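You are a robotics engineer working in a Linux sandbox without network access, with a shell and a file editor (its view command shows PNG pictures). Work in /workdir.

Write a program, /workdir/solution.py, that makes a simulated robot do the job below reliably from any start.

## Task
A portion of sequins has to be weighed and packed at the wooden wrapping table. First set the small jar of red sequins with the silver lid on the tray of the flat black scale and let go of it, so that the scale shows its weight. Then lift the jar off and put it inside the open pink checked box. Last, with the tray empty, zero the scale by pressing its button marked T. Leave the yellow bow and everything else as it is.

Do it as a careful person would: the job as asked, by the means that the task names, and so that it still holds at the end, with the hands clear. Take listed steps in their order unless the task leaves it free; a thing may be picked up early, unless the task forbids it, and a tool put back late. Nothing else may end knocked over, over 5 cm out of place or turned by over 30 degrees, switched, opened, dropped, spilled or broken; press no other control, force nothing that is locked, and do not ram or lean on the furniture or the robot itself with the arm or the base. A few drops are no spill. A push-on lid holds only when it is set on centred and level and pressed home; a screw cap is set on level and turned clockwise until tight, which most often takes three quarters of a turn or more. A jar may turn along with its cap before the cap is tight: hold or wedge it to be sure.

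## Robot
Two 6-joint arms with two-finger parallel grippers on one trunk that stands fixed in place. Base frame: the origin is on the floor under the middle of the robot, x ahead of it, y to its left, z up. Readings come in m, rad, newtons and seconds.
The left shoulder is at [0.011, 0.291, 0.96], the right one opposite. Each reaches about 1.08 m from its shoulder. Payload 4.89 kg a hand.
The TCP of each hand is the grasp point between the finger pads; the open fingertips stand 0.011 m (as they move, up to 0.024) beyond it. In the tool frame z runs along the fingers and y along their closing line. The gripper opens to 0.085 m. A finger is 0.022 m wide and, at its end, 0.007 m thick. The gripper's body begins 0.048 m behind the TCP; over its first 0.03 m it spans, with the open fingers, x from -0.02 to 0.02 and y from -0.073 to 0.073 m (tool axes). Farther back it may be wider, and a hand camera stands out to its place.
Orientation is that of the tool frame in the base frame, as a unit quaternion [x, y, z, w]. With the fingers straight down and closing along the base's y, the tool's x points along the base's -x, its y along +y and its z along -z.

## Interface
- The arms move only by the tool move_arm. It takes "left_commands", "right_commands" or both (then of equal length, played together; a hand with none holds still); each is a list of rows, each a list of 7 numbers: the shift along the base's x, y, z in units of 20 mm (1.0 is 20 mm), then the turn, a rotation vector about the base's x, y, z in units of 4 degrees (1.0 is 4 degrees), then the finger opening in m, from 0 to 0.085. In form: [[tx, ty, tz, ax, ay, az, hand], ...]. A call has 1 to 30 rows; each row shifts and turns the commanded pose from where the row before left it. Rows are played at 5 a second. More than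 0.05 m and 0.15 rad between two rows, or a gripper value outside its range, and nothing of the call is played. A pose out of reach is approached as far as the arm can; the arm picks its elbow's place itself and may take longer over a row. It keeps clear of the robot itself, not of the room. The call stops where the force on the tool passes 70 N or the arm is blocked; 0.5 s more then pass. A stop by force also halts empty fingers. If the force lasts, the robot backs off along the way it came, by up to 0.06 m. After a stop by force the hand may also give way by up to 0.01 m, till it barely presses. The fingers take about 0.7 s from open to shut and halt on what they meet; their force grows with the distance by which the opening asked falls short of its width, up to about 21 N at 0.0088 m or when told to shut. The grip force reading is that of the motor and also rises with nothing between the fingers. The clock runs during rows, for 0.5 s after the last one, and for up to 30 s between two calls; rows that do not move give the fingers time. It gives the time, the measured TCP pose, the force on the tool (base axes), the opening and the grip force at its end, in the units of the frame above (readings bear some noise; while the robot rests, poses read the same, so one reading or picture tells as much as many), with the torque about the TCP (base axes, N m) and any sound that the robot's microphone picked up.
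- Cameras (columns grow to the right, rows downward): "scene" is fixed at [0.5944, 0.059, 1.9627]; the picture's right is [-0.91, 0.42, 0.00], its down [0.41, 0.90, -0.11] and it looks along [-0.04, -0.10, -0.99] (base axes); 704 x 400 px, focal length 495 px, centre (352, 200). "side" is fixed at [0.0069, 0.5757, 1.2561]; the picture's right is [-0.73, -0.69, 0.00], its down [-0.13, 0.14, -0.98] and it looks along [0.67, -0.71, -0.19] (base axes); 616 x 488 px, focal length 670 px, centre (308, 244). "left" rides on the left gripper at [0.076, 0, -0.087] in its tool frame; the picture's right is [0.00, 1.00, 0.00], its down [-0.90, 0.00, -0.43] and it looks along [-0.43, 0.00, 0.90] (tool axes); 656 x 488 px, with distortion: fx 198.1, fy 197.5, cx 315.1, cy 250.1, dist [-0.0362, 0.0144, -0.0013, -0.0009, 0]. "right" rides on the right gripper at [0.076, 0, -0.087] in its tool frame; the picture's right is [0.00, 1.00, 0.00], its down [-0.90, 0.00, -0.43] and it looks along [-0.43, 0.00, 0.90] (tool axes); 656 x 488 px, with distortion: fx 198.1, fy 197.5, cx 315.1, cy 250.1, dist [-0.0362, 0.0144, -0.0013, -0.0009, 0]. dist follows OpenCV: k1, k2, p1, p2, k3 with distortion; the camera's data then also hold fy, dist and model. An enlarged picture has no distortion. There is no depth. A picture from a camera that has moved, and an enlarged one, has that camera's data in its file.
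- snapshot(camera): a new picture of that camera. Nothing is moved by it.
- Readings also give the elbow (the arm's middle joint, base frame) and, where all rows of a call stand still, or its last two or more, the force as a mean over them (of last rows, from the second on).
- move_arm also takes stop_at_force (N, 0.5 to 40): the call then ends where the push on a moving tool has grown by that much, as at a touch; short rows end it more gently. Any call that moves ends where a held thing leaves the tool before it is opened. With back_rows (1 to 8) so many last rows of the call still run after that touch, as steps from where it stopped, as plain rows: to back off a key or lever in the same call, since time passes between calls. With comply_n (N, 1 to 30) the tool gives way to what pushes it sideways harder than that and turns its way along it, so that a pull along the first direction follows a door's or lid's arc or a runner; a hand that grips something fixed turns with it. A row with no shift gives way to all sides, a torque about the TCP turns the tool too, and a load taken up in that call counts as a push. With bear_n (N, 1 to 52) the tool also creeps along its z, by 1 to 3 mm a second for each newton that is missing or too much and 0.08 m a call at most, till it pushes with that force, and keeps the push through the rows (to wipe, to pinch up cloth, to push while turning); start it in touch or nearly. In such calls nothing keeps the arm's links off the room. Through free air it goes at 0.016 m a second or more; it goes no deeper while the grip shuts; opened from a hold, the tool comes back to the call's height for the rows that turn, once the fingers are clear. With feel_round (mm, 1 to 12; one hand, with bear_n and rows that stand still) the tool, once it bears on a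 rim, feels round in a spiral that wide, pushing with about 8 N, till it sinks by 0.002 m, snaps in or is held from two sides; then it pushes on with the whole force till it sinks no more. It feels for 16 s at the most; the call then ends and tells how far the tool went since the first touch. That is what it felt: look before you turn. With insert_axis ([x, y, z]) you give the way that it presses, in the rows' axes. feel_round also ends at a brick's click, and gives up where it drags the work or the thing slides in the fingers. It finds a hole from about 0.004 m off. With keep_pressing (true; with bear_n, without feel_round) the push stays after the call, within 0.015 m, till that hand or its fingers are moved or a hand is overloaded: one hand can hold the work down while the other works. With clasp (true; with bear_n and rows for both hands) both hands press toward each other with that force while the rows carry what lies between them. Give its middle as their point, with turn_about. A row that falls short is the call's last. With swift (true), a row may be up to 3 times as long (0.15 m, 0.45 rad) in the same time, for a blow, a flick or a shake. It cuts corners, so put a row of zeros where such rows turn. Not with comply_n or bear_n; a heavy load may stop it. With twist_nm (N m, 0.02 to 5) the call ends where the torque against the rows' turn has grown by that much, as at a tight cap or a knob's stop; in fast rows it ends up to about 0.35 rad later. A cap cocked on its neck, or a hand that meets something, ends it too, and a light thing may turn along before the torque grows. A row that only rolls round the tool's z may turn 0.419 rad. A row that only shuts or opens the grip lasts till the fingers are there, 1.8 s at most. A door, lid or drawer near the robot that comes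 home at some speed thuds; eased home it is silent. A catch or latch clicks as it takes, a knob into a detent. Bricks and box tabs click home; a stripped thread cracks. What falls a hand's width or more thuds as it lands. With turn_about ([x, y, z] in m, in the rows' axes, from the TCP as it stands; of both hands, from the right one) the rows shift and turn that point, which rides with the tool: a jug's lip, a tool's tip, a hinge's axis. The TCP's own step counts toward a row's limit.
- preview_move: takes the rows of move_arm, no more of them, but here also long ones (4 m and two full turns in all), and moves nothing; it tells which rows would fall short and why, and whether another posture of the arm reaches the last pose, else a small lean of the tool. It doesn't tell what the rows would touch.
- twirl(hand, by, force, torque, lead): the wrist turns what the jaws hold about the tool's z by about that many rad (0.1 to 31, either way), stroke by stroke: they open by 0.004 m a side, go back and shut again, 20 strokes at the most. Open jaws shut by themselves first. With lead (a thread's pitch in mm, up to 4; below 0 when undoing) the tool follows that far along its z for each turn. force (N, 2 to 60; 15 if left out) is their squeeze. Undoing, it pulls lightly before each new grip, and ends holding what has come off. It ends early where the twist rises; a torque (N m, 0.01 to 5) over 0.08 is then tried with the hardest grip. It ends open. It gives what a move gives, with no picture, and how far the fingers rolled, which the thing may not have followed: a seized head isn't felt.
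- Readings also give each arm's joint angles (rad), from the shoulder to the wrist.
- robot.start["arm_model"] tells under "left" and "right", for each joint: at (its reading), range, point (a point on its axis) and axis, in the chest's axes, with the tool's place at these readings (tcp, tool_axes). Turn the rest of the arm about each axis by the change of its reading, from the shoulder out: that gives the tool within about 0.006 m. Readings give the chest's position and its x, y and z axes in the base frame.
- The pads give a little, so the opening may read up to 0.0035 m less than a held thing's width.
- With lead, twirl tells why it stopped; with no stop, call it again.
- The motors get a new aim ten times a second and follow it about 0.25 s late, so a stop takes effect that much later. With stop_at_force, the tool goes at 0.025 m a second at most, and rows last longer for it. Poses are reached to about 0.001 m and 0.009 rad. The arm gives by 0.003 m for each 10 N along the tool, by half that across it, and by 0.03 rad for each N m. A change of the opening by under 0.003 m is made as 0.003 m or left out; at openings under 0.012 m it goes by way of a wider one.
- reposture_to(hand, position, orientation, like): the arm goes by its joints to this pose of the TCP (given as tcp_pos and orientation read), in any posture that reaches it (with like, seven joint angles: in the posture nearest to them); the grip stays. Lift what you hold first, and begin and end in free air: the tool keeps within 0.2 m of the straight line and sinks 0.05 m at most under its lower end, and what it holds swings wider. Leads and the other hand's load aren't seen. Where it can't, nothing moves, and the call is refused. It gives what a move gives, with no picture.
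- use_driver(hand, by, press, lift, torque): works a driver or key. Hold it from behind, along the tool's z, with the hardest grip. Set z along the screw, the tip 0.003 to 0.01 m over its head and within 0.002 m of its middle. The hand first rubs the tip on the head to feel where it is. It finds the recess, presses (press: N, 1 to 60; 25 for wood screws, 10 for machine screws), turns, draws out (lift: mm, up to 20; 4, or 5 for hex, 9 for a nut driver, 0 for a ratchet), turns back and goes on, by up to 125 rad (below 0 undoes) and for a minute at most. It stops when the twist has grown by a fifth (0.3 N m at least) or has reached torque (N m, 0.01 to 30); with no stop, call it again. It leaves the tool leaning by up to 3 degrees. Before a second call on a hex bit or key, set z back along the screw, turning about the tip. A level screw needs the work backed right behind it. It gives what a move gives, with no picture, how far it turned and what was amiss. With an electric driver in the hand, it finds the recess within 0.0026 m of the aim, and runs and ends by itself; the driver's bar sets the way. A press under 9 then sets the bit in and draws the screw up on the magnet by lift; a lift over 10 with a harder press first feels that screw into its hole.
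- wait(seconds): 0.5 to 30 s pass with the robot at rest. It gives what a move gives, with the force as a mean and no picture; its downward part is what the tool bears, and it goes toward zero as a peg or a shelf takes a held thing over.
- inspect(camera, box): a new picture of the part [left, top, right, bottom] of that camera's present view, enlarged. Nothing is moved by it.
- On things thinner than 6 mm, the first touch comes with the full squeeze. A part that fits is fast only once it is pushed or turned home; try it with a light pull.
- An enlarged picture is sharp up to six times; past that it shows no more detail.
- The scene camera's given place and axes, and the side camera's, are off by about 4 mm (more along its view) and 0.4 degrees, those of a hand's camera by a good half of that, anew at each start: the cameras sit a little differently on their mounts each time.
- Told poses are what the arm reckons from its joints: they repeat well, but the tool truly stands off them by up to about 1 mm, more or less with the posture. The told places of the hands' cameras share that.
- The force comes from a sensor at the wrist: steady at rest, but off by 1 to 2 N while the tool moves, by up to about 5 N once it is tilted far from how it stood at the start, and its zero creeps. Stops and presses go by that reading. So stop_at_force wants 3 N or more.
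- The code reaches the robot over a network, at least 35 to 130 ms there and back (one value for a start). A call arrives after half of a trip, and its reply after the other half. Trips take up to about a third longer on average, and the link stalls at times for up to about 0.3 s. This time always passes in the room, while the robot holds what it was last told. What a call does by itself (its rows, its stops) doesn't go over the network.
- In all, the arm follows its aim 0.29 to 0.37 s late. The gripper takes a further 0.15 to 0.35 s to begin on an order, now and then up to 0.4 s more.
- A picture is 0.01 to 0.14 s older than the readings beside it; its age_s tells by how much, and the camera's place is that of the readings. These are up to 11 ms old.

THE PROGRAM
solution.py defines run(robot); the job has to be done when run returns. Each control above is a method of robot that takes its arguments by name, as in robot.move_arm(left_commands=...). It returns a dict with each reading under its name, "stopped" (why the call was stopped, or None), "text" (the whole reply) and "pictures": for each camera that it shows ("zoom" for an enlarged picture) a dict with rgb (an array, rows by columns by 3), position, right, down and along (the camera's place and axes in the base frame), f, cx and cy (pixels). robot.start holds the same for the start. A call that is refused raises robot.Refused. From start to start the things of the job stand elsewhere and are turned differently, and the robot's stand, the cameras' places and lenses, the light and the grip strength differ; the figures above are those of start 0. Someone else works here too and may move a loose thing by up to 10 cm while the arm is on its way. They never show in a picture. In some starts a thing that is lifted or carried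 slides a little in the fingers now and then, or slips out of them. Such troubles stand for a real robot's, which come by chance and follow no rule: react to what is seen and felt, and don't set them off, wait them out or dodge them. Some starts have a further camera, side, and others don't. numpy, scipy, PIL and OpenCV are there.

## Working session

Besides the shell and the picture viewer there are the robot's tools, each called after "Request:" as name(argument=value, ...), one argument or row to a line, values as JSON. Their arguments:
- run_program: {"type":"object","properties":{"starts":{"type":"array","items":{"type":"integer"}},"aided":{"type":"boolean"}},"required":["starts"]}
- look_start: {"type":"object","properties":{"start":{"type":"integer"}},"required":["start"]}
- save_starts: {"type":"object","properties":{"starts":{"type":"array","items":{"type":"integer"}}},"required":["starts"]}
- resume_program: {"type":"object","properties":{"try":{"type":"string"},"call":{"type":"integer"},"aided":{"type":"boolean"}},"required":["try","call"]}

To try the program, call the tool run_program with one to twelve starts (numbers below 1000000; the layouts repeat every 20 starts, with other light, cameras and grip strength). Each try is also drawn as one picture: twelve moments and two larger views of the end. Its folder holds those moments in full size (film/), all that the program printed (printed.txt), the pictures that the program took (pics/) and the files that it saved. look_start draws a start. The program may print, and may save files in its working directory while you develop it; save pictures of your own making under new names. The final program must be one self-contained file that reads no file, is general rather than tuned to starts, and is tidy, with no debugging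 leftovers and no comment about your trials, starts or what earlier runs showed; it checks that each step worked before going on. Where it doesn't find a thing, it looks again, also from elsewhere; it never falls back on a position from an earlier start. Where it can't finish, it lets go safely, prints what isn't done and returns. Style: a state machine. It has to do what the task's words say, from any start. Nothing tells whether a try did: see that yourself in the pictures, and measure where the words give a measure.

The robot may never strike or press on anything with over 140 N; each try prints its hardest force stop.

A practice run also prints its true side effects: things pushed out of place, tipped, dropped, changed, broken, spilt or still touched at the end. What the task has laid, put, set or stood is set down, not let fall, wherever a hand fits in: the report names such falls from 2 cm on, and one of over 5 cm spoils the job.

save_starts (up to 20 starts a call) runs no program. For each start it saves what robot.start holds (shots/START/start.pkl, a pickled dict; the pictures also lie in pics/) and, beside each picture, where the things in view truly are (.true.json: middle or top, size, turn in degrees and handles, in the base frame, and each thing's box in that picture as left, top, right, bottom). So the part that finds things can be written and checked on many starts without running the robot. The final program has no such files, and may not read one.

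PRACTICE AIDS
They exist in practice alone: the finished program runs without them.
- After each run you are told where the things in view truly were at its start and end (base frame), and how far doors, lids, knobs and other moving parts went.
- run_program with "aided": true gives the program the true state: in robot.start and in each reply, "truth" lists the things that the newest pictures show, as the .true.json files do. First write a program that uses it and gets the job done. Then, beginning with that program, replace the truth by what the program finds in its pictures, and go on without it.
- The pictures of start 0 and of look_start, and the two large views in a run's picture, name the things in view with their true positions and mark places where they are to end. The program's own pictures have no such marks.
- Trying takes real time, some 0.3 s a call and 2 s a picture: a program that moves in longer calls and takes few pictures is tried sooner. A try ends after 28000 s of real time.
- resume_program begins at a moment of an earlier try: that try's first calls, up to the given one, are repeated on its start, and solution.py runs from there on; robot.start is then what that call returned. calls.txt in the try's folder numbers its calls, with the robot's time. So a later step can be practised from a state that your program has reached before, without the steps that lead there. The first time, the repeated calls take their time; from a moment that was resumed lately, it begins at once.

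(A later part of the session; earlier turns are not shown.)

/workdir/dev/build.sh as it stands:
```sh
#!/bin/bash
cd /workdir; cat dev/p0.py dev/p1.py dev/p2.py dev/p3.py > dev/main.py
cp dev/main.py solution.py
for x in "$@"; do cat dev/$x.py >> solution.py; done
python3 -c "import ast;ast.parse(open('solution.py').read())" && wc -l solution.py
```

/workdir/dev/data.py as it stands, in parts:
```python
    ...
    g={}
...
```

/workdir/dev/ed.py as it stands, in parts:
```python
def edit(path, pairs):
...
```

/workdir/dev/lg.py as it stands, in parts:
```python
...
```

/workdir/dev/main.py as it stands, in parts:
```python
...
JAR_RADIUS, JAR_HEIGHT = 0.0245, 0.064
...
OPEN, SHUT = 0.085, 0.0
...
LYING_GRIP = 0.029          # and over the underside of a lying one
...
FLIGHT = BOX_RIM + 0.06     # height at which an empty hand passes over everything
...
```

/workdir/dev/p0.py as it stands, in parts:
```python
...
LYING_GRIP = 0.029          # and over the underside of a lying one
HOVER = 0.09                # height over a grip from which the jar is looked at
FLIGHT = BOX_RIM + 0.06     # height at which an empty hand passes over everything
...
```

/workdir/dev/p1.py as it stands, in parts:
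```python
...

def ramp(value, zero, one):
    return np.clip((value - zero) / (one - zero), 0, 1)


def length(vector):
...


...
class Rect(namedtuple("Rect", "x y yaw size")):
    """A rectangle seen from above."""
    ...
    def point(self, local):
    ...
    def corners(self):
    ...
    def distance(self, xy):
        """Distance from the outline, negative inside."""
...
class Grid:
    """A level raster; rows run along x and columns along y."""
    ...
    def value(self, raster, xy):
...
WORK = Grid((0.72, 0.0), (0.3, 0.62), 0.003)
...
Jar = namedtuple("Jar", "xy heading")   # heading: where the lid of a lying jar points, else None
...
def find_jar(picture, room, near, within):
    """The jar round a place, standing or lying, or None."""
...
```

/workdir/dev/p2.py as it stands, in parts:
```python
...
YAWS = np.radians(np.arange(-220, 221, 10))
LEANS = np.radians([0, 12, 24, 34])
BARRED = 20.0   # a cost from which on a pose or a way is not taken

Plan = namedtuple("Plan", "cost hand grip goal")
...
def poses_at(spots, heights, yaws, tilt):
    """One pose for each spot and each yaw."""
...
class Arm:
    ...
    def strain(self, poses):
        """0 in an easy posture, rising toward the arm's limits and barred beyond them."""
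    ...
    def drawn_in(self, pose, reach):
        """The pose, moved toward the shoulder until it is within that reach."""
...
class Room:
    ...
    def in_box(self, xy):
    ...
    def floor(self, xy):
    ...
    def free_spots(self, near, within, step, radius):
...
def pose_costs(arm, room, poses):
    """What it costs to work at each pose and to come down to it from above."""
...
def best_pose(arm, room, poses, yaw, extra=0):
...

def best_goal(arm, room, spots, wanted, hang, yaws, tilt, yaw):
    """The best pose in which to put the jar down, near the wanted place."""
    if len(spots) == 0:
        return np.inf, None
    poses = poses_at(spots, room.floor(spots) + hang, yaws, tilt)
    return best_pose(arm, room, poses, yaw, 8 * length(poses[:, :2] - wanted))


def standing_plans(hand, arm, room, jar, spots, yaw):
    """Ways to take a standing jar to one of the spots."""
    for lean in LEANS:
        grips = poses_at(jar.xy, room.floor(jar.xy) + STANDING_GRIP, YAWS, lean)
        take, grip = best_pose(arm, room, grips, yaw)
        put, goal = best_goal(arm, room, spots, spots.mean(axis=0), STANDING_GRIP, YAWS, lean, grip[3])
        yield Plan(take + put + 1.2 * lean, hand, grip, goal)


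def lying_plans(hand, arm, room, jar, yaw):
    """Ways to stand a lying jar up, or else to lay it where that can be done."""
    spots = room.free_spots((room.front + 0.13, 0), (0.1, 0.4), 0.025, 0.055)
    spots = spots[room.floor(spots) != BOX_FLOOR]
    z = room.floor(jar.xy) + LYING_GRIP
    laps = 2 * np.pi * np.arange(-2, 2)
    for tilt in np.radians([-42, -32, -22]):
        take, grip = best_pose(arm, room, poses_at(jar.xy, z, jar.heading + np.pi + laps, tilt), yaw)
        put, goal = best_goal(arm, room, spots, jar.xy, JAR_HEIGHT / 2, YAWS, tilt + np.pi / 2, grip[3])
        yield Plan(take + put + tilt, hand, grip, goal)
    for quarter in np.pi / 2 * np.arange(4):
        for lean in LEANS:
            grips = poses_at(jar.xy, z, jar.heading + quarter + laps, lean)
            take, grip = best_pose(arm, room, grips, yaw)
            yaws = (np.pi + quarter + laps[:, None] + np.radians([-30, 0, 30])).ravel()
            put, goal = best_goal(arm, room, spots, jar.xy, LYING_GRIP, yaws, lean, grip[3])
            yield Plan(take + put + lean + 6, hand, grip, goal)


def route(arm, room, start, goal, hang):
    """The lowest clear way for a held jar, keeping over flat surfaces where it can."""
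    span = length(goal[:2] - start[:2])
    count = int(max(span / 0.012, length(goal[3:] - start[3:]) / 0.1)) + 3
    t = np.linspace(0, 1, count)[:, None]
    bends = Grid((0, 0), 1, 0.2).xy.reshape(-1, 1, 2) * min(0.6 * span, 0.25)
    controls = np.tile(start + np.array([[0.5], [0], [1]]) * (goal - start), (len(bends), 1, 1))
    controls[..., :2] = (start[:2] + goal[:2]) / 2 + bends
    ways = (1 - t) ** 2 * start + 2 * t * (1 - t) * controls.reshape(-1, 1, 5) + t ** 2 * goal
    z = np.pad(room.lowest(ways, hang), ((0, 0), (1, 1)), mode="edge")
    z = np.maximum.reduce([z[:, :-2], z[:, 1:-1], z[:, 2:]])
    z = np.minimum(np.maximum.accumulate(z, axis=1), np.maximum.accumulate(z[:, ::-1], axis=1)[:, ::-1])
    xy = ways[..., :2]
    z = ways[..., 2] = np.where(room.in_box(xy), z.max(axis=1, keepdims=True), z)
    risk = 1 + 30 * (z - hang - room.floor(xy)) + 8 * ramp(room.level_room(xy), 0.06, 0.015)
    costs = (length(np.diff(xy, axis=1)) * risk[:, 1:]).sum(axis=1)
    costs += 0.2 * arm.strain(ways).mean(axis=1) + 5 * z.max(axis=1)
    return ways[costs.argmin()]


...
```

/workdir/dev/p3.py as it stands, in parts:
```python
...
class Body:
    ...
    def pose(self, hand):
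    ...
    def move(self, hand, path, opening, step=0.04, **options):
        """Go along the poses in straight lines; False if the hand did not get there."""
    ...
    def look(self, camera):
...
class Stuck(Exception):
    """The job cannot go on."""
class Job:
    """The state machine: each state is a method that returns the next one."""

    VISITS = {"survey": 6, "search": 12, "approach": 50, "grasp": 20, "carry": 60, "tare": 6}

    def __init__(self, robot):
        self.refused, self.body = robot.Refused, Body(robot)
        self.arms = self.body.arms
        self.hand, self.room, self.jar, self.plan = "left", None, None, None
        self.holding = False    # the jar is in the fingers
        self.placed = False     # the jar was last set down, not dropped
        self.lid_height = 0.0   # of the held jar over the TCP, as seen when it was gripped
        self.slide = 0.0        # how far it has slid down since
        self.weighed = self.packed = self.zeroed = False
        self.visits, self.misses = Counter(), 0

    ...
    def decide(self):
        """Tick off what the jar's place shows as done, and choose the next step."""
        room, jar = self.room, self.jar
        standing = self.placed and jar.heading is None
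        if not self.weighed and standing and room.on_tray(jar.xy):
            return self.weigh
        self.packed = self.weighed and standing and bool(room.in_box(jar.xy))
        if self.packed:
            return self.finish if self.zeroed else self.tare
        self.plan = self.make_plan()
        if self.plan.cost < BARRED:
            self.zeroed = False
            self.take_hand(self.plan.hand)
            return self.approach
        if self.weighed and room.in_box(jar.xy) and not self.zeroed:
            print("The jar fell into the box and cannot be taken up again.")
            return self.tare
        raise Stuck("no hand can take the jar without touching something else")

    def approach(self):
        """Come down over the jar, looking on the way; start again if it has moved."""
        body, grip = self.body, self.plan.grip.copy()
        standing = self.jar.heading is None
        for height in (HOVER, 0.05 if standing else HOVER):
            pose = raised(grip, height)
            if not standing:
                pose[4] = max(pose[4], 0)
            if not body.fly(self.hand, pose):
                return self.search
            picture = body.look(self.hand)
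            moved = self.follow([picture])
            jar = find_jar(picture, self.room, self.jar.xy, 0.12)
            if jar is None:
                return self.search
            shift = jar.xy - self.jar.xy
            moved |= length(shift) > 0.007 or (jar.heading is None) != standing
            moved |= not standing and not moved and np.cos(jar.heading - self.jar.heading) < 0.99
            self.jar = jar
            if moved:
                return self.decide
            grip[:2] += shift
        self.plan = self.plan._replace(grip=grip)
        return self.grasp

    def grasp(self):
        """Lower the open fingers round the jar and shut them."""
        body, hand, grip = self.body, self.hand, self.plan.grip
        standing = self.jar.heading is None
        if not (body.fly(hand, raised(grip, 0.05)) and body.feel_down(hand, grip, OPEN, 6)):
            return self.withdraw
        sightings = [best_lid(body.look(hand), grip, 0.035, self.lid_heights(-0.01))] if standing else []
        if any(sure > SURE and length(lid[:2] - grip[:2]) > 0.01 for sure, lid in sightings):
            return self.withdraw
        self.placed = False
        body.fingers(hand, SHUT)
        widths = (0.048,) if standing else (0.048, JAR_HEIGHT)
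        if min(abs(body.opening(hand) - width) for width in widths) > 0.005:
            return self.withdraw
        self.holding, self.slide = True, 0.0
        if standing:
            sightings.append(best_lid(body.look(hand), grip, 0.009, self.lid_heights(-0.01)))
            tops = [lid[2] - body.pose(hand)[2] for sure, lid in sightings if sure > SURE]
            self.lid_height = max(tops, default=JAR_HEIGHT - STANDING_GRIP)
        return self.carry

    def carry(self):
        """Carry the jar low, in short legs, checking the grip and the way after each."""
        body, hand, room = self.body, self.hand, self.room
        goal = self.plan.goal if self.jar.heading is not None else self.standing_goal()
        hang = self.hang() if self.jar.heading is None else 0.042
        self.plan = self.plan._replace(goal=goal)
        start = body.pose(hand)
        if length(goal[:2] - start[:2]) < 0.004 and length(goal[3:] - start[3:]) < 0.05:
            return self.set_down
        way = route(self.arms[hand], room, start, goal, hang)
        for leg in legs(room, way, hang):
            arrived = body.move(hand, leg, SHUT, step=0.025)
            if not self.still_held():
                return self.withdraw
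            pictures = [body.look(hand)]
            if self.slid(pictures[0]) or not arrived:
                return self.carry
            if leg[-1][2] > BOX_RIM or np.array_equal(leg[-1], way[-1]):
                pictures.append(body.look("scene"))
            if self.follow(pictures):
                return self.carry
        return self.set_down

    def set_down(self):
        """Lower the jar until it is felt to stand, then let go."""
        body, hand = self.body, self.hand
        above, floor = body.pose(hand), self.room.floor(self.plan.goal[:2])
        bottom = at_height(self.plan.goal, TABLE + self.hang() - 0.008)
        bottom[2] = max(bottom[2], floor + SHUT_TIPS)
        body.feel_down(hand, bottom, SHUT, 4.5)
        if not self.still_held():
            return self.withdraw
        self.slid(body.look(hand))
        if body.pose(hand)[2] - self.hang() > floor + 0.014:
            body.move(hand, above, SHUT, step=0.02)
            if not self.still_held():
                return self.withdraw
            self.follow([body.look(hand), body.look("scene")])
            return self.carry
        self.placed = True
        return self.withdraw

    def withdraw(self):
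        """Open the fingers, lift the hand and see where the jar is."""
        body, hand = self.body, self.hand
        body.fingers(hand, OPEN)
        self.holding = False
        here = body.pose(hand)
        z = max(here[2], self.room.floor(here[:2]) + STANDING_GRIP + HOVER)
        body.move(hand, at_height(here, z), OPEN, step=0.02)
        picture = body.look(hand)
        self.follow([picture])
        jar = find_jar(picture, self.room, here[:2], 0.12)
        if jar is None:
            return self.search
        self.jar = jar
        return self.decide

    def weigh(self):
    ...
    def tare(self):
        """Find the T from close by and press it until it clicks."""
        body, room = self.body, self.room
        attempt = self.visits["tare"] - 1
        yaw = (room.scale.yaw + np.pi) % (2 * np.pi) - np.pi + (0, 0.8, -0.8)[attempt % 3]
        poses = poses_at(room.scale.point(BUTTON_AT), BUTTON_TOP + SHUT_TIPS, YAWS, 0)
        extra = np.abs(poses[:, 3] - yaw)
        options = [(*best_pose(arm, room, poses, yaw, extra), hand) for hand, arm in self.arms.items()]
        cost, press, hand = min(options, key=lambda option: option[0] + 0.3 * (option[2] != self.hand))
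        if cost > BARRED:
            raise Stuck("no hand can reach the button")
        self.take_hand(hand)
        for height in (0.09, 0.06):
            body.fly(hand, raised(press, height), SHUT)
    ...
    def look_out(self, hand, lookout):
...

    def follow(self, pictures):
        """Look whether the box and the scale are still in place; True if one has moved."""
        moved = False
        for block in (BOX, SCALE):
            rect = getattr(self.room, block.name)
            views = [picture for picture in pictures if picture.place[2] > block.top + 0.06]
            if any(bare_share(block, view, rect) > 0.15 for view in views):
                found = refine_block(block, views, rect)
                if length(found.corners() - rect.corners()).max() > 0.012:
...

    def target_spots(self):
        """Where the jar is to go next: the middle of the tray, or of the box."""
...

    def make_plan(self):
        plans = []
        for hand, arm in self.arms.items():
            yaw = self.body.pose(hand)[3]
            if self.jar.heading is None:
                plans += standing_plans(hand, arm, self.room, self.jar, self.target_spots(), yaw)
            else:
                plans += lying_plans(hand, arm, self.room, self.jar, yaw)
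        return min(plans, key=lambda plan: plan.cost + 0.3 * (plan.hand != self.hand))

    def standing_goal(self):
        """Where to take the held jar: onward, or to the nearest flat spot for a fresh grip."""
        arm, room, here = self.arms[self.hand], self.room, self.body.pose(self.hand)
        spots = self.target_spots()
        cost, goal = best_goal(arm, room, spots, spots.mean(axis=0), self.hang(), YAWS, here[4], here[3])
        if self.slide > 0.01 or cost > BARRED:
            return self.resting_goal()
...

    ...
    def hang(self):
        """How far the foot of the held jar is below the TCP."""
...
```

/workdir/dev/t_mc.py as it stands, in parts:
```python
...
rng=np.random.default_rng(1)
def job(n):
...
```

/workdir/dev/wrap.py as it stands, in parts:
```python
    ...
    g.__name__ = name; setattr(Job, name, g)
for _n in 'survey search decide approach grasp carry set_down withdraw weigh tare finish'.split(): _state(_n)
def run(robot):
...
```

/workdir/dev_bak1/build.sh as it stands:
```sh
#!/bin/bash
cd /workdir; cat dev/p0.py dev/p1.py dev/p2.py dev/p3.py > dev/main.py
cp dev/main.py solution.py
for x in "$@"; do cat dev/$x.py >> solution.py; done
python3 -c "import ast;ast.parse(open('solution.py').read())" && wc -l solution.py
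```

```bash
cd /workdir && cat dev/ed.py dev/tip.py dev/t_mc.py dev/tr.sh; ls runs | tail -30
```

```text
def edit(path, pairs):
    s=open(path).read()
    for a,b in pairs:
        if isinstance(a,tuple):
            i=s.index(a[0]); j=s.index(a[1],i); s=s[:i]+b+s[j:]
        else:
            assert s.count(a)==1,(a,s.count(a)); s=s.replace(a,b)
    open(path,'w').write(s)


# ---- development test: tip the jar over on purpose, to practise the recovery ----
_KIND = 'auto'
_carry0 = Job.carry
def _tipping_carry(self):
    body, hand, room = self.body, self.hand, self.room
    rng = self.__dict__.setdefault('_rng', np.random.default_rng(int(abs(body.robot.start['left_tcp_pos'][0]) * 1e4 + abs(body.robot.start['right_tcp_pos'][1]) * 1e5)))
    done = self.__dict__.setdefault('_tipped', set())
    if self.weighed in done or self.jar.heading is not None:
        return _carry0(self)
    done.add(self.weighed)
    arm, here = self.arms[hand], body.pose(hand)
    for _ in range(300):
        if self.weighed:
            xy = room.box.point(rng.uniform(-1, 1, 2) * (0.065, 0.11)); z = BOX_RIM + 0.075
        else:
            spots = room.free_spots((0.7, 0.08), (0.1, 0.2), 0.01, 0.05); spots = spots[~room.in_box(spots)]
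            xy = spots[rng.integers(len(spots))]; z = float(room.floor(xy)) + 0.06
        pose = np.array([*xy, z, here[3] + rng.uniform(-2.5, 2.5), rng.choice([0.85, 1.0, -0.6]) if here[4] < 0.3 else rng.choice([-0.45, -0.6])])
        path = [at_height(here, 1.08), at_height(pose, 1.08), pose]
        dense = np.vstack([np.linspace(a, b, 20) for a, b in zip(path, path[1:])])
        if arm.strain(dense).max() < 2 and room.crowding(pose[None])[0] < 1 and abs(pose[4] - here[4]) > 0.7:
            break
    else:
        return _carry0(self)
    _say('   TIP at', pose)
    body.move(hand, path, SHUT, step=0.03)
    body.fingers(hand, OPEN)
    body.move(hand, at_height(pose, 1.07), OPEN)
    body.move(hand, np.array([*pose[:2], 1.07, pose[3], 0.1]), OPEN)
    self.placed = self.holding = False
    body.look(hand)
    body.fly(hand, np.array([*pose[:2], 1.03 + 0.02 * self.weighed, pose[3] * 0.3, 0.0]))
    return self.withdraw
_tipping_carry.__name__ = 'carry'
Job.carry = _tipping_carry
import sys; sys.path.insert(0,'/workdir/dev')
from data import *
g=code('p0','p1','p2','p3'); globals().update(g)
import time,os
np.set_printoptions(precision=3,suppress=True,linewidth=200)
rng=np.random.default_rng(1)
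def job(n):
    s,T=shot(n); P=Picture(s['pictures']['scene'])
    jar=standing_jar(P,(0.7,0),(0.19,0.55))[1]; e=np.array(T['sequin jar']['centre'][:2])-jar.xy
    P=Picture(P.data,shift=e); jar=Jar(jar.xy+e,None); f=find_front(P)
    box=refine_block(BOX,[P],search_block(BOX,P,f)); sc=facing(refine_block(SCALE,[P],search_block(SCALE,P,f)),[P])
    class R: start=s; Refused=Exception
    J=Job(R); J.room=Room(f,box,sc); J.room.note_clutter(P,jar); J.jar=jar
    return J
def dense(path): return np.vstack([np.linspace(a,b,20) for a,b in zip(path,path[1:])])
if __name__=='__main__':
  tot=bad=0
  for n in range(20):
    J=job(n); home=J.jar.xy; room=J.room; prev={}
    for k in range(14):
        a=rng.uniform(0,7); xy=home+0.1*np.sqrt(rng.uniform(0.1,1))*np.array([np.cos(a),np.sin(a)])*(k>0)
        if k and (room.box.distance(xy)<0.028 or abs(room.scale.distance(xy))<0.026 or WORK.value(room.clutter,xy)<0.026 or xy[0]<room.front+0.025): continue
        J.weighed=False; J.jar=Jar(xy,None); p=J.make_plan(); tot+=1; arm=J.arms[p.hand]
        way=route(arm,room,p.grip,p.goal,STANDING_GRIP); st=arm.strain(way).max()
        fl=max(arm.strain(dense(arm.flight(a,b))).max() for a,b in ((PARKED[p.hand],raised(p.grip,.09)),(raised(p.grip,.09),PARKED[p.hand]),(prev.get(p.hand,PARKED[p.hand]),raised(p.grip,.09))))
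        prev[p.hand]=raised(p.grip,.09)
        if p.cost>8 or st>BARRED or fl>BARRED: bad+=1; print(n,xy,p.hand,'cost %.1f route %.1f flight %.1f'%(p.cost,st,fl),'box %.3f clut %.3f'%(room.box.distance(xy),WORK.value(room.clutter,xy)),np.degrees(p.grip[3:]))
    J.weighed=True; J.jar=Jar(room.scale.point(TRAY_AT),None); p=J.make_plan(); arm=J.arms[p.hand]
    st=arm.strain(route(arm,room,p.grip,p.goal,STANDING_GRIP)).max()
    if p.cost>3 or st>1: print(n,'pack',p.cost,st)
  print(tot,bad)
#!/bin/bash
# tr.sh run from-pattern nth lines [keep]
awk "/$2/{n++} n>=$3" runs/$1/trace.txt | grep -v -E "${5:-best_lid|standing_jar|lying_jar|== decide|bare_|refine}" | sed -e 's/np.float64//g; s/array//g; s/ jar Jar(xy=[^)]*), heading=[^ ]*//; s/slide 0.000//; s/; the c.*//; s/stopped in row/STOP/; s/the force on the tool changed.*/force/; s/ move t=/ t=/' | cut -c1-200 | head -$4
002_start0
003_start0
006_start1
006_start14
006_start16
006_start2
006_start3
006_start4
007_start16
007_start3
007_start4
008_start10
008_start11
008_start12
008_start13
008_start15
008_start17
008_start18
008_start5
008_start6
008_start7
008_start8
008_start9
009_start21
009_start23
009_start25
009_start27
009_start29
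009_start30
```

```bash
cd /workdir && cp -r dev /workdir/dev_bak2 2>/dev/null; du -sh dev_bak2 runs; cat > dev/e20.py <<'EOF'
import sys; sys.path.insert(0,'/workdir/dev')
from ed import edit
edit('/workdir/dev/p2.py',[
("LEANS = np.radians([0, 12, 24, 34])\n",
 "LEANS = np.radians([0, 12, 24, 34])\nDIPS = np.radians([-42, -32, -22])   # tilts from which a quarter turn stands a lying jar up\n"),
(("def best_goal(", "def standing_plans("),
'''def best_goal(arm, room, spots, wanted, hang, yaws, tilt, yaw, extra=0):
    """The best pose in which to put the jar down, near the wanted place."""
    if len(spots) == 0:
        return np.inf, None
    poses = poses_at(spots, room.floor(spots) + hang, yaws, tilt)
    return best_pose(arm, room, poses, yaw, extra + 8 * length(poses[:, :2] - wanted))


'''),
(("def lying_plans(", "def route("),
'''def lying_plans(hand, arm, room, jar, yaw):
    """Ways to stand a lying jar up, or else to lay it where that can be done."""
    spots = room.free_spots((room.front + 0.13, 0), (0.1, 0.4), 0.025, 0.055)
    spots = spots[~room.in_box(spots)]
    z = room.floor(jar.xy) + LYING_GRIP
    laps = 2 * np.pi * np.arange(-2, 2)
    for dip in DIPS:
        take, grip = best_pose(arm, room, poses_at(jar.xy, z, jar.heading + np.pi + laps, dip), yaw)
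        put, goal = best_goal(arm, room, spots, jar.xy, JAR_HEIGHT / 2, YAWS, dip + np.pi / 2, grip[3])
        yield Plan(take + put + dip, hand, grip, goal)
    aims = np.radians(np.arange(-60, 61, 30))
    regrips = poses_at(spots, room.floor(spots) + LYING_GRIP, aims, DIPS[1])
    later = np.max([pose_costs(arm, room, regrips + [dx, dy, 0, 0, 0])
                    for dx, dy in Grid((0, 0), 0.015, 0.015).xy.reshape(-1, 2)], axis=0)
    later = np.tile(later.reshape(-1, len(aims)), len(laps)).ravel()
    for quarter in np.pi / 2 * np.arange(4):
        yaws = (np.pi + quarter + laps[:, None] + aims).ravel()
        for lean in LEANS:
            take, grip = best_pose(arm, room, poses_at(jar.xy, z, jar.heading + quarter + laps, lean), yaw)
            put, goal = best_goal(arm, room, spots, jar.xy, LYING_GRIP, yaws, lean, grip[3], later)
            yield Plan(take + put + lean + 6, hand, grip, goal)


'''),
])
edit('/workdir/dev/p3.py',[
('''    VISITS = {"survey": 6, "search": 12, "approach": 50, "grasp": 20, "carry": 60, "tare": 6}
''','''    VISITS = {"survey": 6, "search": 12, "approach": 50, "grasp": 20, "carry": 60, "tare": 6}
'''),
('''        self.slide = 0.0        # how far it has slid down since
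''','''        self.slide = 0.0        # how far it has slid down since
        self.early = False      # it has already touched something above the place to stand on
'''),
('''        if self.weighed and room.in_box(jar.xy) and not self.zeroed:
            print("The jar fell into the box and cannot be taken up again.")
            return self.tare
        raise Stuck("no hand can take the jar without touching something else")
''','''        if self.visits["peer"] < 3:
            return self.peer
        if self.weighed and room.in_box(jar.xy) and not self.zeroed:
            return self.tare
        raise Stuck("no hand can take the jar without touching something else")

    def peer(self):
        """Look at the jar from close above, for want of a way to take it."""
        hand = "left" if self.jar.xy[1] > 0 else "right"
        lookout = np.array([*self.jar.xy, FLIGHT + 0.02 * self.visits["peer"], 0, 0])
        picture = self.look_out(hand, self.arms[hand].drawn_in(lookout, 0.75))
        return self.spot(picture, self.jar.xy)
'''),
('''            shift = jar.xy - self.jar.xy
            moved |= length(shift) > 0.007 or (jar.heading is None) != standing
            moved |= not standing and not moved and np.cos(jar.heading - self.jar.heading) < 0.99
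            self.jar = jar
            if moved:
                return self.decide
            grip[:2] += shift
''','''            before, self.jar = self.jar, jar
            if moved or (jar.heading is None) != standing:
                return self.decide
            shift, twist = jar.xy - before.xy, 0 if standing else wrap(jar.heading - before.heading)
            if length(shift) > (0.007 if standing else 0.012) or abs(twist) > 0.25:
                return self.decide
            grip += [*shift, 0, twist, 0]
'''),
('''        self.holding, self.slide = True, 0.0
''','''        self.holding, self.slide, self.early = True, 0.0, False
'''),
('''        if body.pose(hand)[2] - self.hang() > floor + 0.014:
            body.move(hand, above, SHUT, step=0.02)
''','''        if body.pose(hand)[2] - self.hang() > floor + (0.05 if self.early else 0.014):
            self.early = True
            body.move(hand, above, SHUT, step=0.02)
'''),
('''        picture = body.look(hand)
        self.follow([picture])
        jar = find_jar(picture, self.room, here[:2], 0.12)
        if jar is None:
            return self.search
        self.jar = jar
        return self.decide
''','''        return self.spot(body.look(hand), here[:2])
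'''),
('''    def follow(self, pictures):
''','''    def spot(self, picture, near):
        """Find the jar round a place, and give the state that follows."""
        self.follow([picture])
        jar = find_jar(picture, self.room, near, 0.12)
        if jar is None:
            return self.search
        self.jar = jar
        return self.decide

    def follow(self, pictures):
'''),
('''        yaw = (room.scale.yaw + np.pi) % (2 * np.pi) - np.pi + (0, 0.8, -0.8)[attempt % 3]
''','''        yaw = wrap(room.scale.yaw) + (0, 0.8, -0.8)[attempt % 3]
'''),
])
edit('/workdir/dev/p1.py',[
('''def ramp(value, zero, one):
''','''def wrap(angle):
    return (angle + np.pi) % (2 * np.pi) - np.pi


def ramp(value, zero, one):
'''),
])
edit('/workdir/dev/wrap.py',[("'survey search decide approach","'survey search decide peer approach")])
EOF
python3 dev/e20.py && dev/build.sh wrap tip
cat > dev/t_mc2.py <<'EOF'
import sys; sys.path.insert(0,'/workdir/dev')
from t_mc import *
from collections import Counter
C=Counter()
for n in range(int(sys.argv[1]),int(sys.argv[2])):
    J=job(n); room=J.room
    for k in range(8):
        while True:
            if k<6:
                xy=np.array([rng.uniform(room.front+0.03,0.85),rng.uniform(-0.3,0.35)])
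                if room.box.distance(xy)<0.035 or abs(room.scale.distance(xy))<0.03 or WORK.value(room.clutter,xy)<0.03: continue
            else:
                xy=room.box.point(rng.uniform(-1,1,2)*(0.06,0.105))
            break
        J.weighed=k>=6; J.jar=Jar(xy,rng.uniform(0,2*np.pi)); seq=[]; j0=J.jar; t=time.time()
        for it in range(4):
            p=J.make_plan()
            if p.cost>=BARRED: seq.append('barred'); break
            arm=J.arms[p.hand]
            st=arm.strain(route(arm,room,p.grip,p.goal,0.042)).max()
            if st>BARRED: seq.append('ROUTE')
            if p.goal[4]-p.grip[4]>1: seq.append('erect'); 
            else: seq.append('relay')
            if seq[-1]=='erect':
                J.jar=Jar(p.goal[:2],None); q=J.make_plan()
                if q.cost>8: seq.append('then %.0f'%q.cost)
                break
            J.jar=Jar(p.goal[:2]+rng.normal(0,0.006,2),J.jar.heading+p.goal[3]-p.grip[3]+rng.normal(0,0.08))
        key=('box ' if k>=6 else 'tab ')+' '.join(seq); C[key]+=1
        if key not in ('tab erect','tab relay erect','box relay erect','box erect'): print(n,key,j0.xy,'%.0f'%np.degrees(j0.heading),'box %.3f clut %.3f'%(room.box.distance(j0.xy),WORK.value(room.clutter,j0.xy)),'%.1fs'%(time.time()-t))
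print(C)
EOF
(python3 dev/t_mc2.py 0 10 > /tmp/a.txt 2>&1 &  python3 dev/t_mc2.py 10 20 > /tmp/b.txt 2>&1; wait); cat /tmp/a.txt /tmp/b.txt
```

```text
1014M	dev_bak2
1.7G	runs
1313 solution.py
0 box barred [ 0.701 -0.143] 183 box -0.066 clut 0.166 0.3s
1 tab ROUTE erect [0.748 0.168] 301 box 0.322 clut 0.151 0.7s
4 tab barred [ 0.834 -0.073] 272 box 0.057 clut 0.046 0.4s
4 box barred [ 0.701 -0.342] 100 box -0.043 clut 0.181 0.4s
5 tab barred [ 0.638 -0.116] 297 box 0.038 clut 0.229 0.6s
5 box relay ROUTE erect [ 0.702 -0.304] 280 box -0.080 clut 0.157 1.4s
6 tab barred [0.616 0.01 ] 139 box 0.042 clut 0.206 0.6s
7 tab ROUTE erect [ 0.811 -0.268] 245 box 0.082 clut 0.077 0.8s
7 tab barred [0.607 0.295] 57 box 0.267 clut 0.135 0.7s
9 tab barred [0.84  0.345] 15 box 0.406 clut 0.051 0.6s
Counter({'tab erect': 29, 'tab relay erect': 24, 'box relay erect': 16, 'tab barred': 5, 'box barred': 2, 'tab ROUTE erect': 2, 'box relay ROUTE erect': 1, 'box erect': 1})
11 tab barred [ 0.82  -0.025] 212 box 0.053 clut 0.099 0.4s
12 box barred [ 0.781 -0.088] 72 box -0.047 clut 0.127 0.6s
12 box barred [ 0.753 -0.164] 130 box -0.036 clut 0.161 0.6s
13 tab barred [ 0.836 -0.2  ] 184 box 0.035 clut 0.043 0.7s
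14 box barred [ 0.687 -0.133] 271 box -0.043 clut 0.218 0.4s
15 tab relay ROUTE erect [ 0.608 -0.284] 24 box 0.043 clut 0.195 1.4s
15 box barred [ 0.603 -0.204] 132 box -0.036 clut 0.277 0.6s
16 box barred [ 0.766 -0.255] 58 box -0.044 clut 0.100 0.6s
17 tab barred [ 0.801 -0.068] 340 box 0.037 clut 0.046 0.5s
17 tab ROUTE relay erect [0.795 0.337] 71 box 0.433 clut 0.031 1.1s
18 tab barred [ 0.766 -0.1  ] 185 box 0.038 clut 0.134 0.4s
18 tab barred [ 0.641 -0.027] 170 box 0.046 clut 0.180 0.4s
18 box barred [ 0.687 -0.128] 80 box -0.045 clut 0.205 0.4s
18 box barred [ 0.602 -0.161] 57 box -0.053 clut 0.287 0.4s
19 tab barred [ 0.78  -0.097] 130 box 0.047 clut 0.058 0.5s
19 tab barred [0.651 0.046] 131 box 0.045 clut 0.156 0.5s
Counter({'tab erect': 32, 'tab relay erect': 19, 'box relay erect': 12, 'tab barred': 7, 'box barred': 7, 'box erect': 1, 'tab relay ROUTE erect': 1, 'tab ROUTE relay erect': 1})
```

```bash
cd /workdir && rm -f dev_bak2/*.pkl && du -sh dev_bak2 dev; cat > dev/e21.py <<'EOF'
import sys; sys.path.insert(0,'/workdir/dev')
from ed import edit
edit('/workdir/dev/p3.py',[
('''        if self.plan.cost < BARRED:
            self.zeroed = False
''','''        if self.plan is not None:
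            self.zeroed = False
'''),
(('''    def make_plan(self):''','''    def standing_goal(self):'''),
'''    def make_plan(self):
        """The cheapest way to take the jar onward that an arm can go, or None."""
        room, plans = self.room, []
        for hand, arm in self.arms.items():
            yaw = self.body.pose(hand)[3]
            if self.jar.heading is None:
                plans += standing_plans(hand, arm, room, self.jar, self.target_spots(), yaw)
            else:
                plans += lying_plans(hand, arm, room, self.jar, yaw)
        for plan in sorted(plans, key=lambda plan: plan.cost + 0.3 * (plan.hand != self.hand)):
            arm = self.arms[plan.hand]
            if plan.cost < BARRED and arm.strain(route(arm, room, plan.grip, plan.goal, TURNING_HANG)).max() < BARRED:
                return plan
        return None

'''),
('''self.hang() if self.jar.heading is None else 0.042''','''self.hang() if self.jar.heading is None else TURNING_HANG'''),
])
edit('/workdir/dev/p0.py',[
('''HOVER = 0.09 ''','''TURNING_HANG = 0.042        # how far below the TCP the jar reaches while it is stood up
HOVER = 0.09 '''),
])
edit('/workdir/dev/t_mc2.py',[
("if p.cost>=BARRED:","if p is None:"),
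("if q.cost>8: seq.append('then %.0f'%q.cost)","if q is None or q.cost>8: seq.append('then %s'%(q and round(q.cost)))"),
("        J.weighed=k>=6; J.jar=Jar(xy,rng.uniform(0,2*np.pi));",
 "        h=rng.uniform(0,2*np.pi); c=Rect(*xy,h,(0.064,0.049)).corners()\n        if np.ptp(np.sign(room.box.distance(c)))>0 or room.scale.distance(c).min()<0<room.scale.distance(c).max() or WORK.value(room.clutter,c).min()<0.006: continue\n        J.weighed=k>=6; J.jar=Jar(xy,h);"),
("'box %.3f clut %.3f'%(room.box.distance(j0.xy),","'box %.3f scale %.3f clut %.3f'%(room.box.distance(j0.xy),room.scale.distance(j0.xy),"),
])
EOF
python3 dev/e21.py && dev/build.sh wrap tip
(python3 dev/t_mc2.py 0 10 > /tmp/a.txt 2>&1 &  python3 dev/t_mc2.py 10 20 > /tmp/b.txt 2>&1; wait); cat /tmp/a.txt /tmp/b.txt
```

```text
6.1M	dev_bak2
1014M	dev
1319 solution.py
0 box barred [ 0.701 -0.143] 183 box -0.066 scale 0.230 clut 0.166 0.4s
2 tab barred [ 0.849 -0.142] 92 box 0.068 scale 0.287 clut 0.081 0.6s
3 box barred [ 0.618 -0.125] 8 box -0.048 scale 0.261 clut 0.251 0.6s
3 box barred [ 0.718 -0.236] 34 box -0.049 scale 0.372 clut 0.180 0.6s
4 tab barred [ 0.778 -0.08 ] 48 box 0.050 scale 0.170 clut 0.074 0.5s
5 box barred [ 0.726 -0.278] 226 box -0.055 scale 0.417 clut 0.129 0.6s
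6 box barred [ 0.754 -0.052] 249 box -0.042 scale 0.237 clut 0.134 0.6s
7 tab barred [ 0.846 -0.036] 108 box 0.044 scale 0.222 clut 0.109 0.6s
7 tab relay relay relay relay [ 0.811 -0.268] 245 box 0.082 scale 0.454 clut 0.077 3.8s
8 box barred [ 0.743 -0.297] 285 box -0.050 scale 0.434 clut 0.149 0.4s
9 tab barred [0.84  0.345] 15 box 0.406 scale 0.043 clut 0.051 0.6s
9 box barred [ 0.696 -0.206] 64 box -0.046 scale 0.340 clut 0.153 0.6s
Counter({'tab erect': 30, 'tab relay erect': 21, 'box relay erect': 13, 'box barred': 7, 'tab barred': 4, 'tab relay relay relay relay': 1})
11 tab barred [ 0.82  -0.025] 212 box 0.053 scale 0.218 clut 0.099 0.4s
12 box barred [ 0.781 -0.088] 72 box -0.047 scale 0.225 clut 0.127 0.6s
14 box barred [ 0.687 -0.133] 271 box -0.043 scale 0.324 clut 0.218 0.5s
16 box barred [ 0.766 -0.255] 58 box -0.044 scale 0.396 clut 0.100 0.4s
18 tab barred [ 0.641 -0.027] 170 box 0.046 scale 0.171 clut 0.180 0.4s
18 box barred [ 0.687 -0.128] 80 box -0.045 scale 0.269 clut 0.205 0.4s
18 box barred [ 0.602 -0.161] 57 box -0.053 scale 0.307 clut 0.287 0.4s
19 tab barred [ 0.78  -0.097] 130 box 0.047 scale 0.232 clut 0.058 0.5s
19 tab barred [0.651 0.046] 131 box 0.045 scale 0.088 clut 0.156 0.4s
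Counter({'tab erect': 32, 'tab relay erect': 17, 'box relay erect': 12, 'box barred': 5, 'tab barred': 4, 'box erect': 1})
```

```bash
cd /workdir && cat > dev/t9.py <<'EOF'
import sys; sys.path.insert(0,'/workdir/dev')
from t_mc import *
J=job(7); room=J.room; J.jar=Jar(np.array([0.811,-0.268]),np.radians(245))
print(room.box, room.scale)
for it in range(3):
    for hand,arm in J.arms.items():
        for p in list(lying_plans(hand,arm,room,J.jar,0))[:3]:
            if p.cost<BARRED:
                w=route(arm,room,p.grip,p.goal,0.042); s=arm.strain(w)
                print(' ',hand,'%.1f'%p.cost,p.grip,p.goal,s.max(), w[s>BARRED][[0,-1]] if s.max()>BARRED else '')
    p=J.make_plan(); print(p)
    J.jar=Jar(p.goal[:2],J.jar.heading+p.goal[3]-p.grip[3])
EOF
python3 dev/t9.py
```

```text
Rect(x=np.float64(0.6539999999999999), y=np.float64(-0.07800000000000007), yaw=np.float64(1.4238966328953218), size=(0.19, 0.28)) Rect(x=np.float64(0.752), y=np.float64(0.27), yaw=np.float64(0.013100306100425299), size=(0.22, 0.17))
  right 0.0 [ 0.811 -0.268  0.909  1.134 -0.733] [ 0.758 -0.275  0.912 -1.222  0.838] 100.0 [[ 0.764 -0.279  0.934 -0.635  0.447]
 [ 0.761 -0.277  0.934 -0.918  0.635]]
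  right 0.2 [ 0.811 -0.268  0.909  1.134 -0.559] [ 0.758 -0.275  0.912 -1.222  1.012] 100.0 [[ 0.768 -0.28   0.934 -0.25   0.365]
 [ 0.759 -0.276  0.934 -1.067  0.909]]
  right 0.4 [ 0.811 -0.268  0.909  1.134 -0.384] [ 0.758 -0.275  0.912 -1.222  1.187] 100.05426803978615 [[ 0.763 -0.284  0.934 -0.02   0.386]
 [ 0.758 -0.276  0.934 -1.067  1.084]]
Plan(cost=np.float64(6.549855172587561), hand='right', grip=array([ 0.811, -0.268,  0.909,  1.134,  0.   ]), goal=array([ 0.758, -0.275,  0.909,  1.047,  0.   ]))
  right -0.4 [ 0.758 -0.275  0.909  1.047 -0.733] [ 0.758 -0.275  0.912 -1.222  0.838] 100.0 [[ 0.758 -0.275  0.934 -0.777  0.53 ]
 [ 0.758 -0.275  0.934 -0.92   0.629]]
  right -0.2 [ 0.758 -0.275  0.909  1.047 -0.559] [ 0.758 -0.275  0.912 -1.222  1.012] 100.0 [[ 0.758 -0.275  0.934 -0.38   0.43 ]
 [ 0.758 -0.275  0.934 -1.068  0.906]]
  right -0.1 [ 0.758 -0.275  0.909  1.047 -0.384] [ 0.758 -0.275  0.912 -1.222  1.187] 100.0 [[ 0.758 -0.275  0.951 -0.032  0.363]
 [ 0.758 -0.275  0.934 -1.068  1.08 ]]
Plan(cost=np.float64(6.1047197551196595), hand='right', grip=array([ 0.758, -0.275,  0.909,  1.047,  0.   ]), goal=array([ 0.758, -0.275,  0.909,  1.047,  0.   ]))
  right -0.4 [ 0.758 -0.275  0.909  1.047 -0.733] [ 0.758 -0.275  0.912 -1.222  0.838] 100.0 [[ 0.758 -0.275  0.934 -0.777  0.53 ]
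 [ 0.758 -0.275  0.934 -0.92   0.629]]
  right -0.2 [ 0.758 -0.275  0.909  1.047 -0.559] [ 0.758 -0.275  0.912 -1.222  1.012] 100.0 [[ 0.758 -0.275  0.934 -0.38   0.43 ]
 [ 0.758 -0.275  0.934 -1.068  0.906]]
  right -0.1 [ 0.758 -0.275  0.909  1.047 -0.384] [ 0.758 -0.275  0.912 -1.222  1.187] 100.0 [[ 0.758 -0.275  0.951 -0.032  0.363]
 [ 0.758 -0.275  0.934 -1.068  1.08 ]]
Plan(cost=np.float64(6.1047197551196595), hand='right', grip=array([ 0.758, -0.275,  0.909,  1.047,  0.   ]), goal=array([ 0.758, -0.275,  0.909,  1.047,  0.   ]))
```

```bash
cd /workdir && cat > dev/e22.py <<'EOF'
import sys; sys.path.insert(0,'/workdir/dev')
from ed import edit
edit('/workdir/dev/p2.py',[
(("    aims = np.radians(np.arange(-60, 61, 30))","    for quarter in np.pi / 2"),
'''    aims = np.radians(np.arange(-90, 91, 30))
    later = np.tile(standing_up_costs(arm, room, spots, aims), len(laps)).ravel()
'''),
('''def lying_plans(''','''def standing_up_costs(arm, room, spots, yaws):
    """For each spot and yaw: how hard it is to stand up a jar that lies about there."""
    grips = poses_at(spots, room.floor(spots) + LYING_GRIP, yaws, DIPS[1])
    shifts = Grid((0, 0), 0.015, 0.015).xy.reshape(-1, 2)
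    take = np.max([pose_costs(arm, room, grips + [*shift, 0, 0, 0]) for shift in shifts], axis=0)
    put = pose_costs(arm, room, grips + [0, 0, 0, 0, np.pi / 2])
    return (take + np.minimum(put, 3)).reshape(len(spots), len(yaws))


def lying_plans('''),
])
EOF
python3 dev/e22.py && dev/build.sh wrap tip
(python3 dev/t_mc2.py 0 10 > /tmp/a.txt 2>&1 &  python3 dev/t_mc2.py 10 20 > /tmp/b.txt 2>&1; wait); cat /tmp/a.txt /tmp/b.txt | grep -v barred.*clut
```

```text
1325 solution.py
Counter({'tab erect': 29, 'tab relay erect': 22, 'box relay erect': 16, 'box barred': 4, 'tab barred': 4})
Counter({'tab erect': 32, 'tab relay erect': 17, 'box relay erect': 12, 'box barred': 5, 'tab barred': 4, 'box erect': 1})
```

```bash
cd /workdir && cat dev/data.py dev/mkset.py dev/t8.py; ls -la dev/*.pkl
```

```text
import sys, pickle, glob, numpy as np, cv2
sys.path.insert(0,'/workdir/dev')
from lg import load, pic
from summ import truth
def code(*parts):
    g={}
    exec(''.join(open(f'/workdir/dev/{p}.py').read() for p in parts),g); return g
SHOTS=list(range(40))+list(range(1040,1060))
def shot(n):
    return pickle.load(open(f'/workdir/shots/{n}/start.pkl','rb')), truth(n)
def logged(pattern):
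    for d in sorted(glob.glob('/workdir/runs/'+pattern)):
        T={}; last=None
        for i,(name,kw,e) in enumerate(load(d)):
            for t in e.get('truth') or []: T[t['name']]=t
            if 'left_tcp_pos' in e: last=e
            if name in('snapshot','inspect'):
                yield d.split('/')[-1],i,name,kw['camera'],pic(e),dict(T),last
import sys; sys.path.insert(0,'/workdir/dev')
from data import *
import os
out=[]
for d in sorted([d for d in glob.glob('/workdir/runs/0*') if int(d.split('/')[-1][:3])>=6]):
    if not os.path.exists(d+'/log.pkl'): continue
    T={}; last=None; base={}
    for i,(name,kw,e) in enumerate(load(d)):
        now={}
        for t in e.get('truth') or []:
            if t['name']=='sequin jar' and t['centre'][2]>1.15 and t['centre'][1]<-0.7: continue
            T[t['name']]=t; now[t['name']]=t
        if 'left_tcp_pos' in e: last=e
        if name in('snapshot','inspect') and 'sequin jar' in T:
            c,p=next(iter(e['pictures'].items()))
            out.append(dict(run=d.split('/')[-1],i=i,name=name,cam=kw['camera'],pic=p,jar=T['sequin jar'],fresh='sequin jar' in now,box=T.get('bow box'),
               last={k:v for k,v in last.items() if k not in('pictures','truth','text')}))
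pickle.dump(out,open('/workdir/dev/set.pkl','wb')); print(len(out)); print(out[5]['jar'])
import sys,time; sys.path.insert(0,'/workdir/dev')
from data import *
g=code('p0','p1'); globals().update(g)
np.set_printoptions(precision=2,suppress=True,linewidth=200)
L=pickle.load(open('/workdir/dev/lying.pkl','rb'))
def P(s): return Picture(dict(s['pic'],rgb=cv2.imdecode(s['pic']['rgb'],1)), s['cam']!='scene' and s['name']=='snapshot')
H={};rows=[];F=[]
t0=time.time()
for s in L:
    p=P(s); c=np.array(s['jar']['centre'])
    if s['name']=='inspect' and p.data['f']>2500: continue
    wide=s['cam']=='scene' and s['name']=='snapshot'
    res=[(*fit_lying(p,xy,c[2]),sc) for sc,xy in red_patches(p,*(((0.7,0),(0.19,0.55)) if wide else (c[:2],0.12)))]
    ok=[r for r in res if length(r[1].xy-c[:2])<0.025]; F+=[(r[0],s['run'][9:],s['i'],r[2]) for r in res if length(r[1].xy-c[:2])>=0.025]
    if not ok: print('miss',s['run'],s['i'],s['cam']); continue
    r=strongest(ok); dh=(np.degrees(r[1].heading)-s['jar']['yaw']-90+90)%180-90
    H.setdefault((s['run'],s['jar']['yaw']//10),[]).append(round(np.degrees(r[1].heading))); rows.append((r[0],dh,*(1000*(r[1].xy-c[:2])),*r[2],r[3],np.degrees(r[1].heading)))
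    if r[0]<0.55 or abs(dh)>8: print(s['run'][9:],s['i'],s['cam'],np.array(rows[-1]))
rows=np.array(rows); print('score dh dx dy body band beside step outline patch'); print(np.percentile(rows[:,:-1],[0,5,25,50,75,95,100],axis=0))
print(sorted(F,key=lambda f:-f[0])[:4]); print((time.time()-t0)/len(L))

print([(k,v) for k,v in H.items() if abs(np.exp(1j*np.radians(v)).mean())<0.97])
print('standing sureness on lying pictures'); 
v=[(round(float(standing_jar(P(s),s['jar']['centre'][:2],0.06)[0]),2),s['run'][9:],s['i']) for s in L if not(s['name']=='inspect')]; print(sorted(v)[::-1][:12])
-rw-r--r-- 1 agent agent    169203 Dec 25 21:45 dev/F.pkl
-rw-r--r-- 1 agent agent    696437 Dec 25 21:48 dev/held.pkl
-rw-r--r-- 1 agent agent  51201590 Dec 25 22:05 dev/lying.pkl
-rw-r--r-- 1 agent agent 267268419 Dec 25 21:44 dev/patches.pkl
-rw-r--r-- 1 agent agent 737331383 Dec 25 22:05 dev/set.pkl
```

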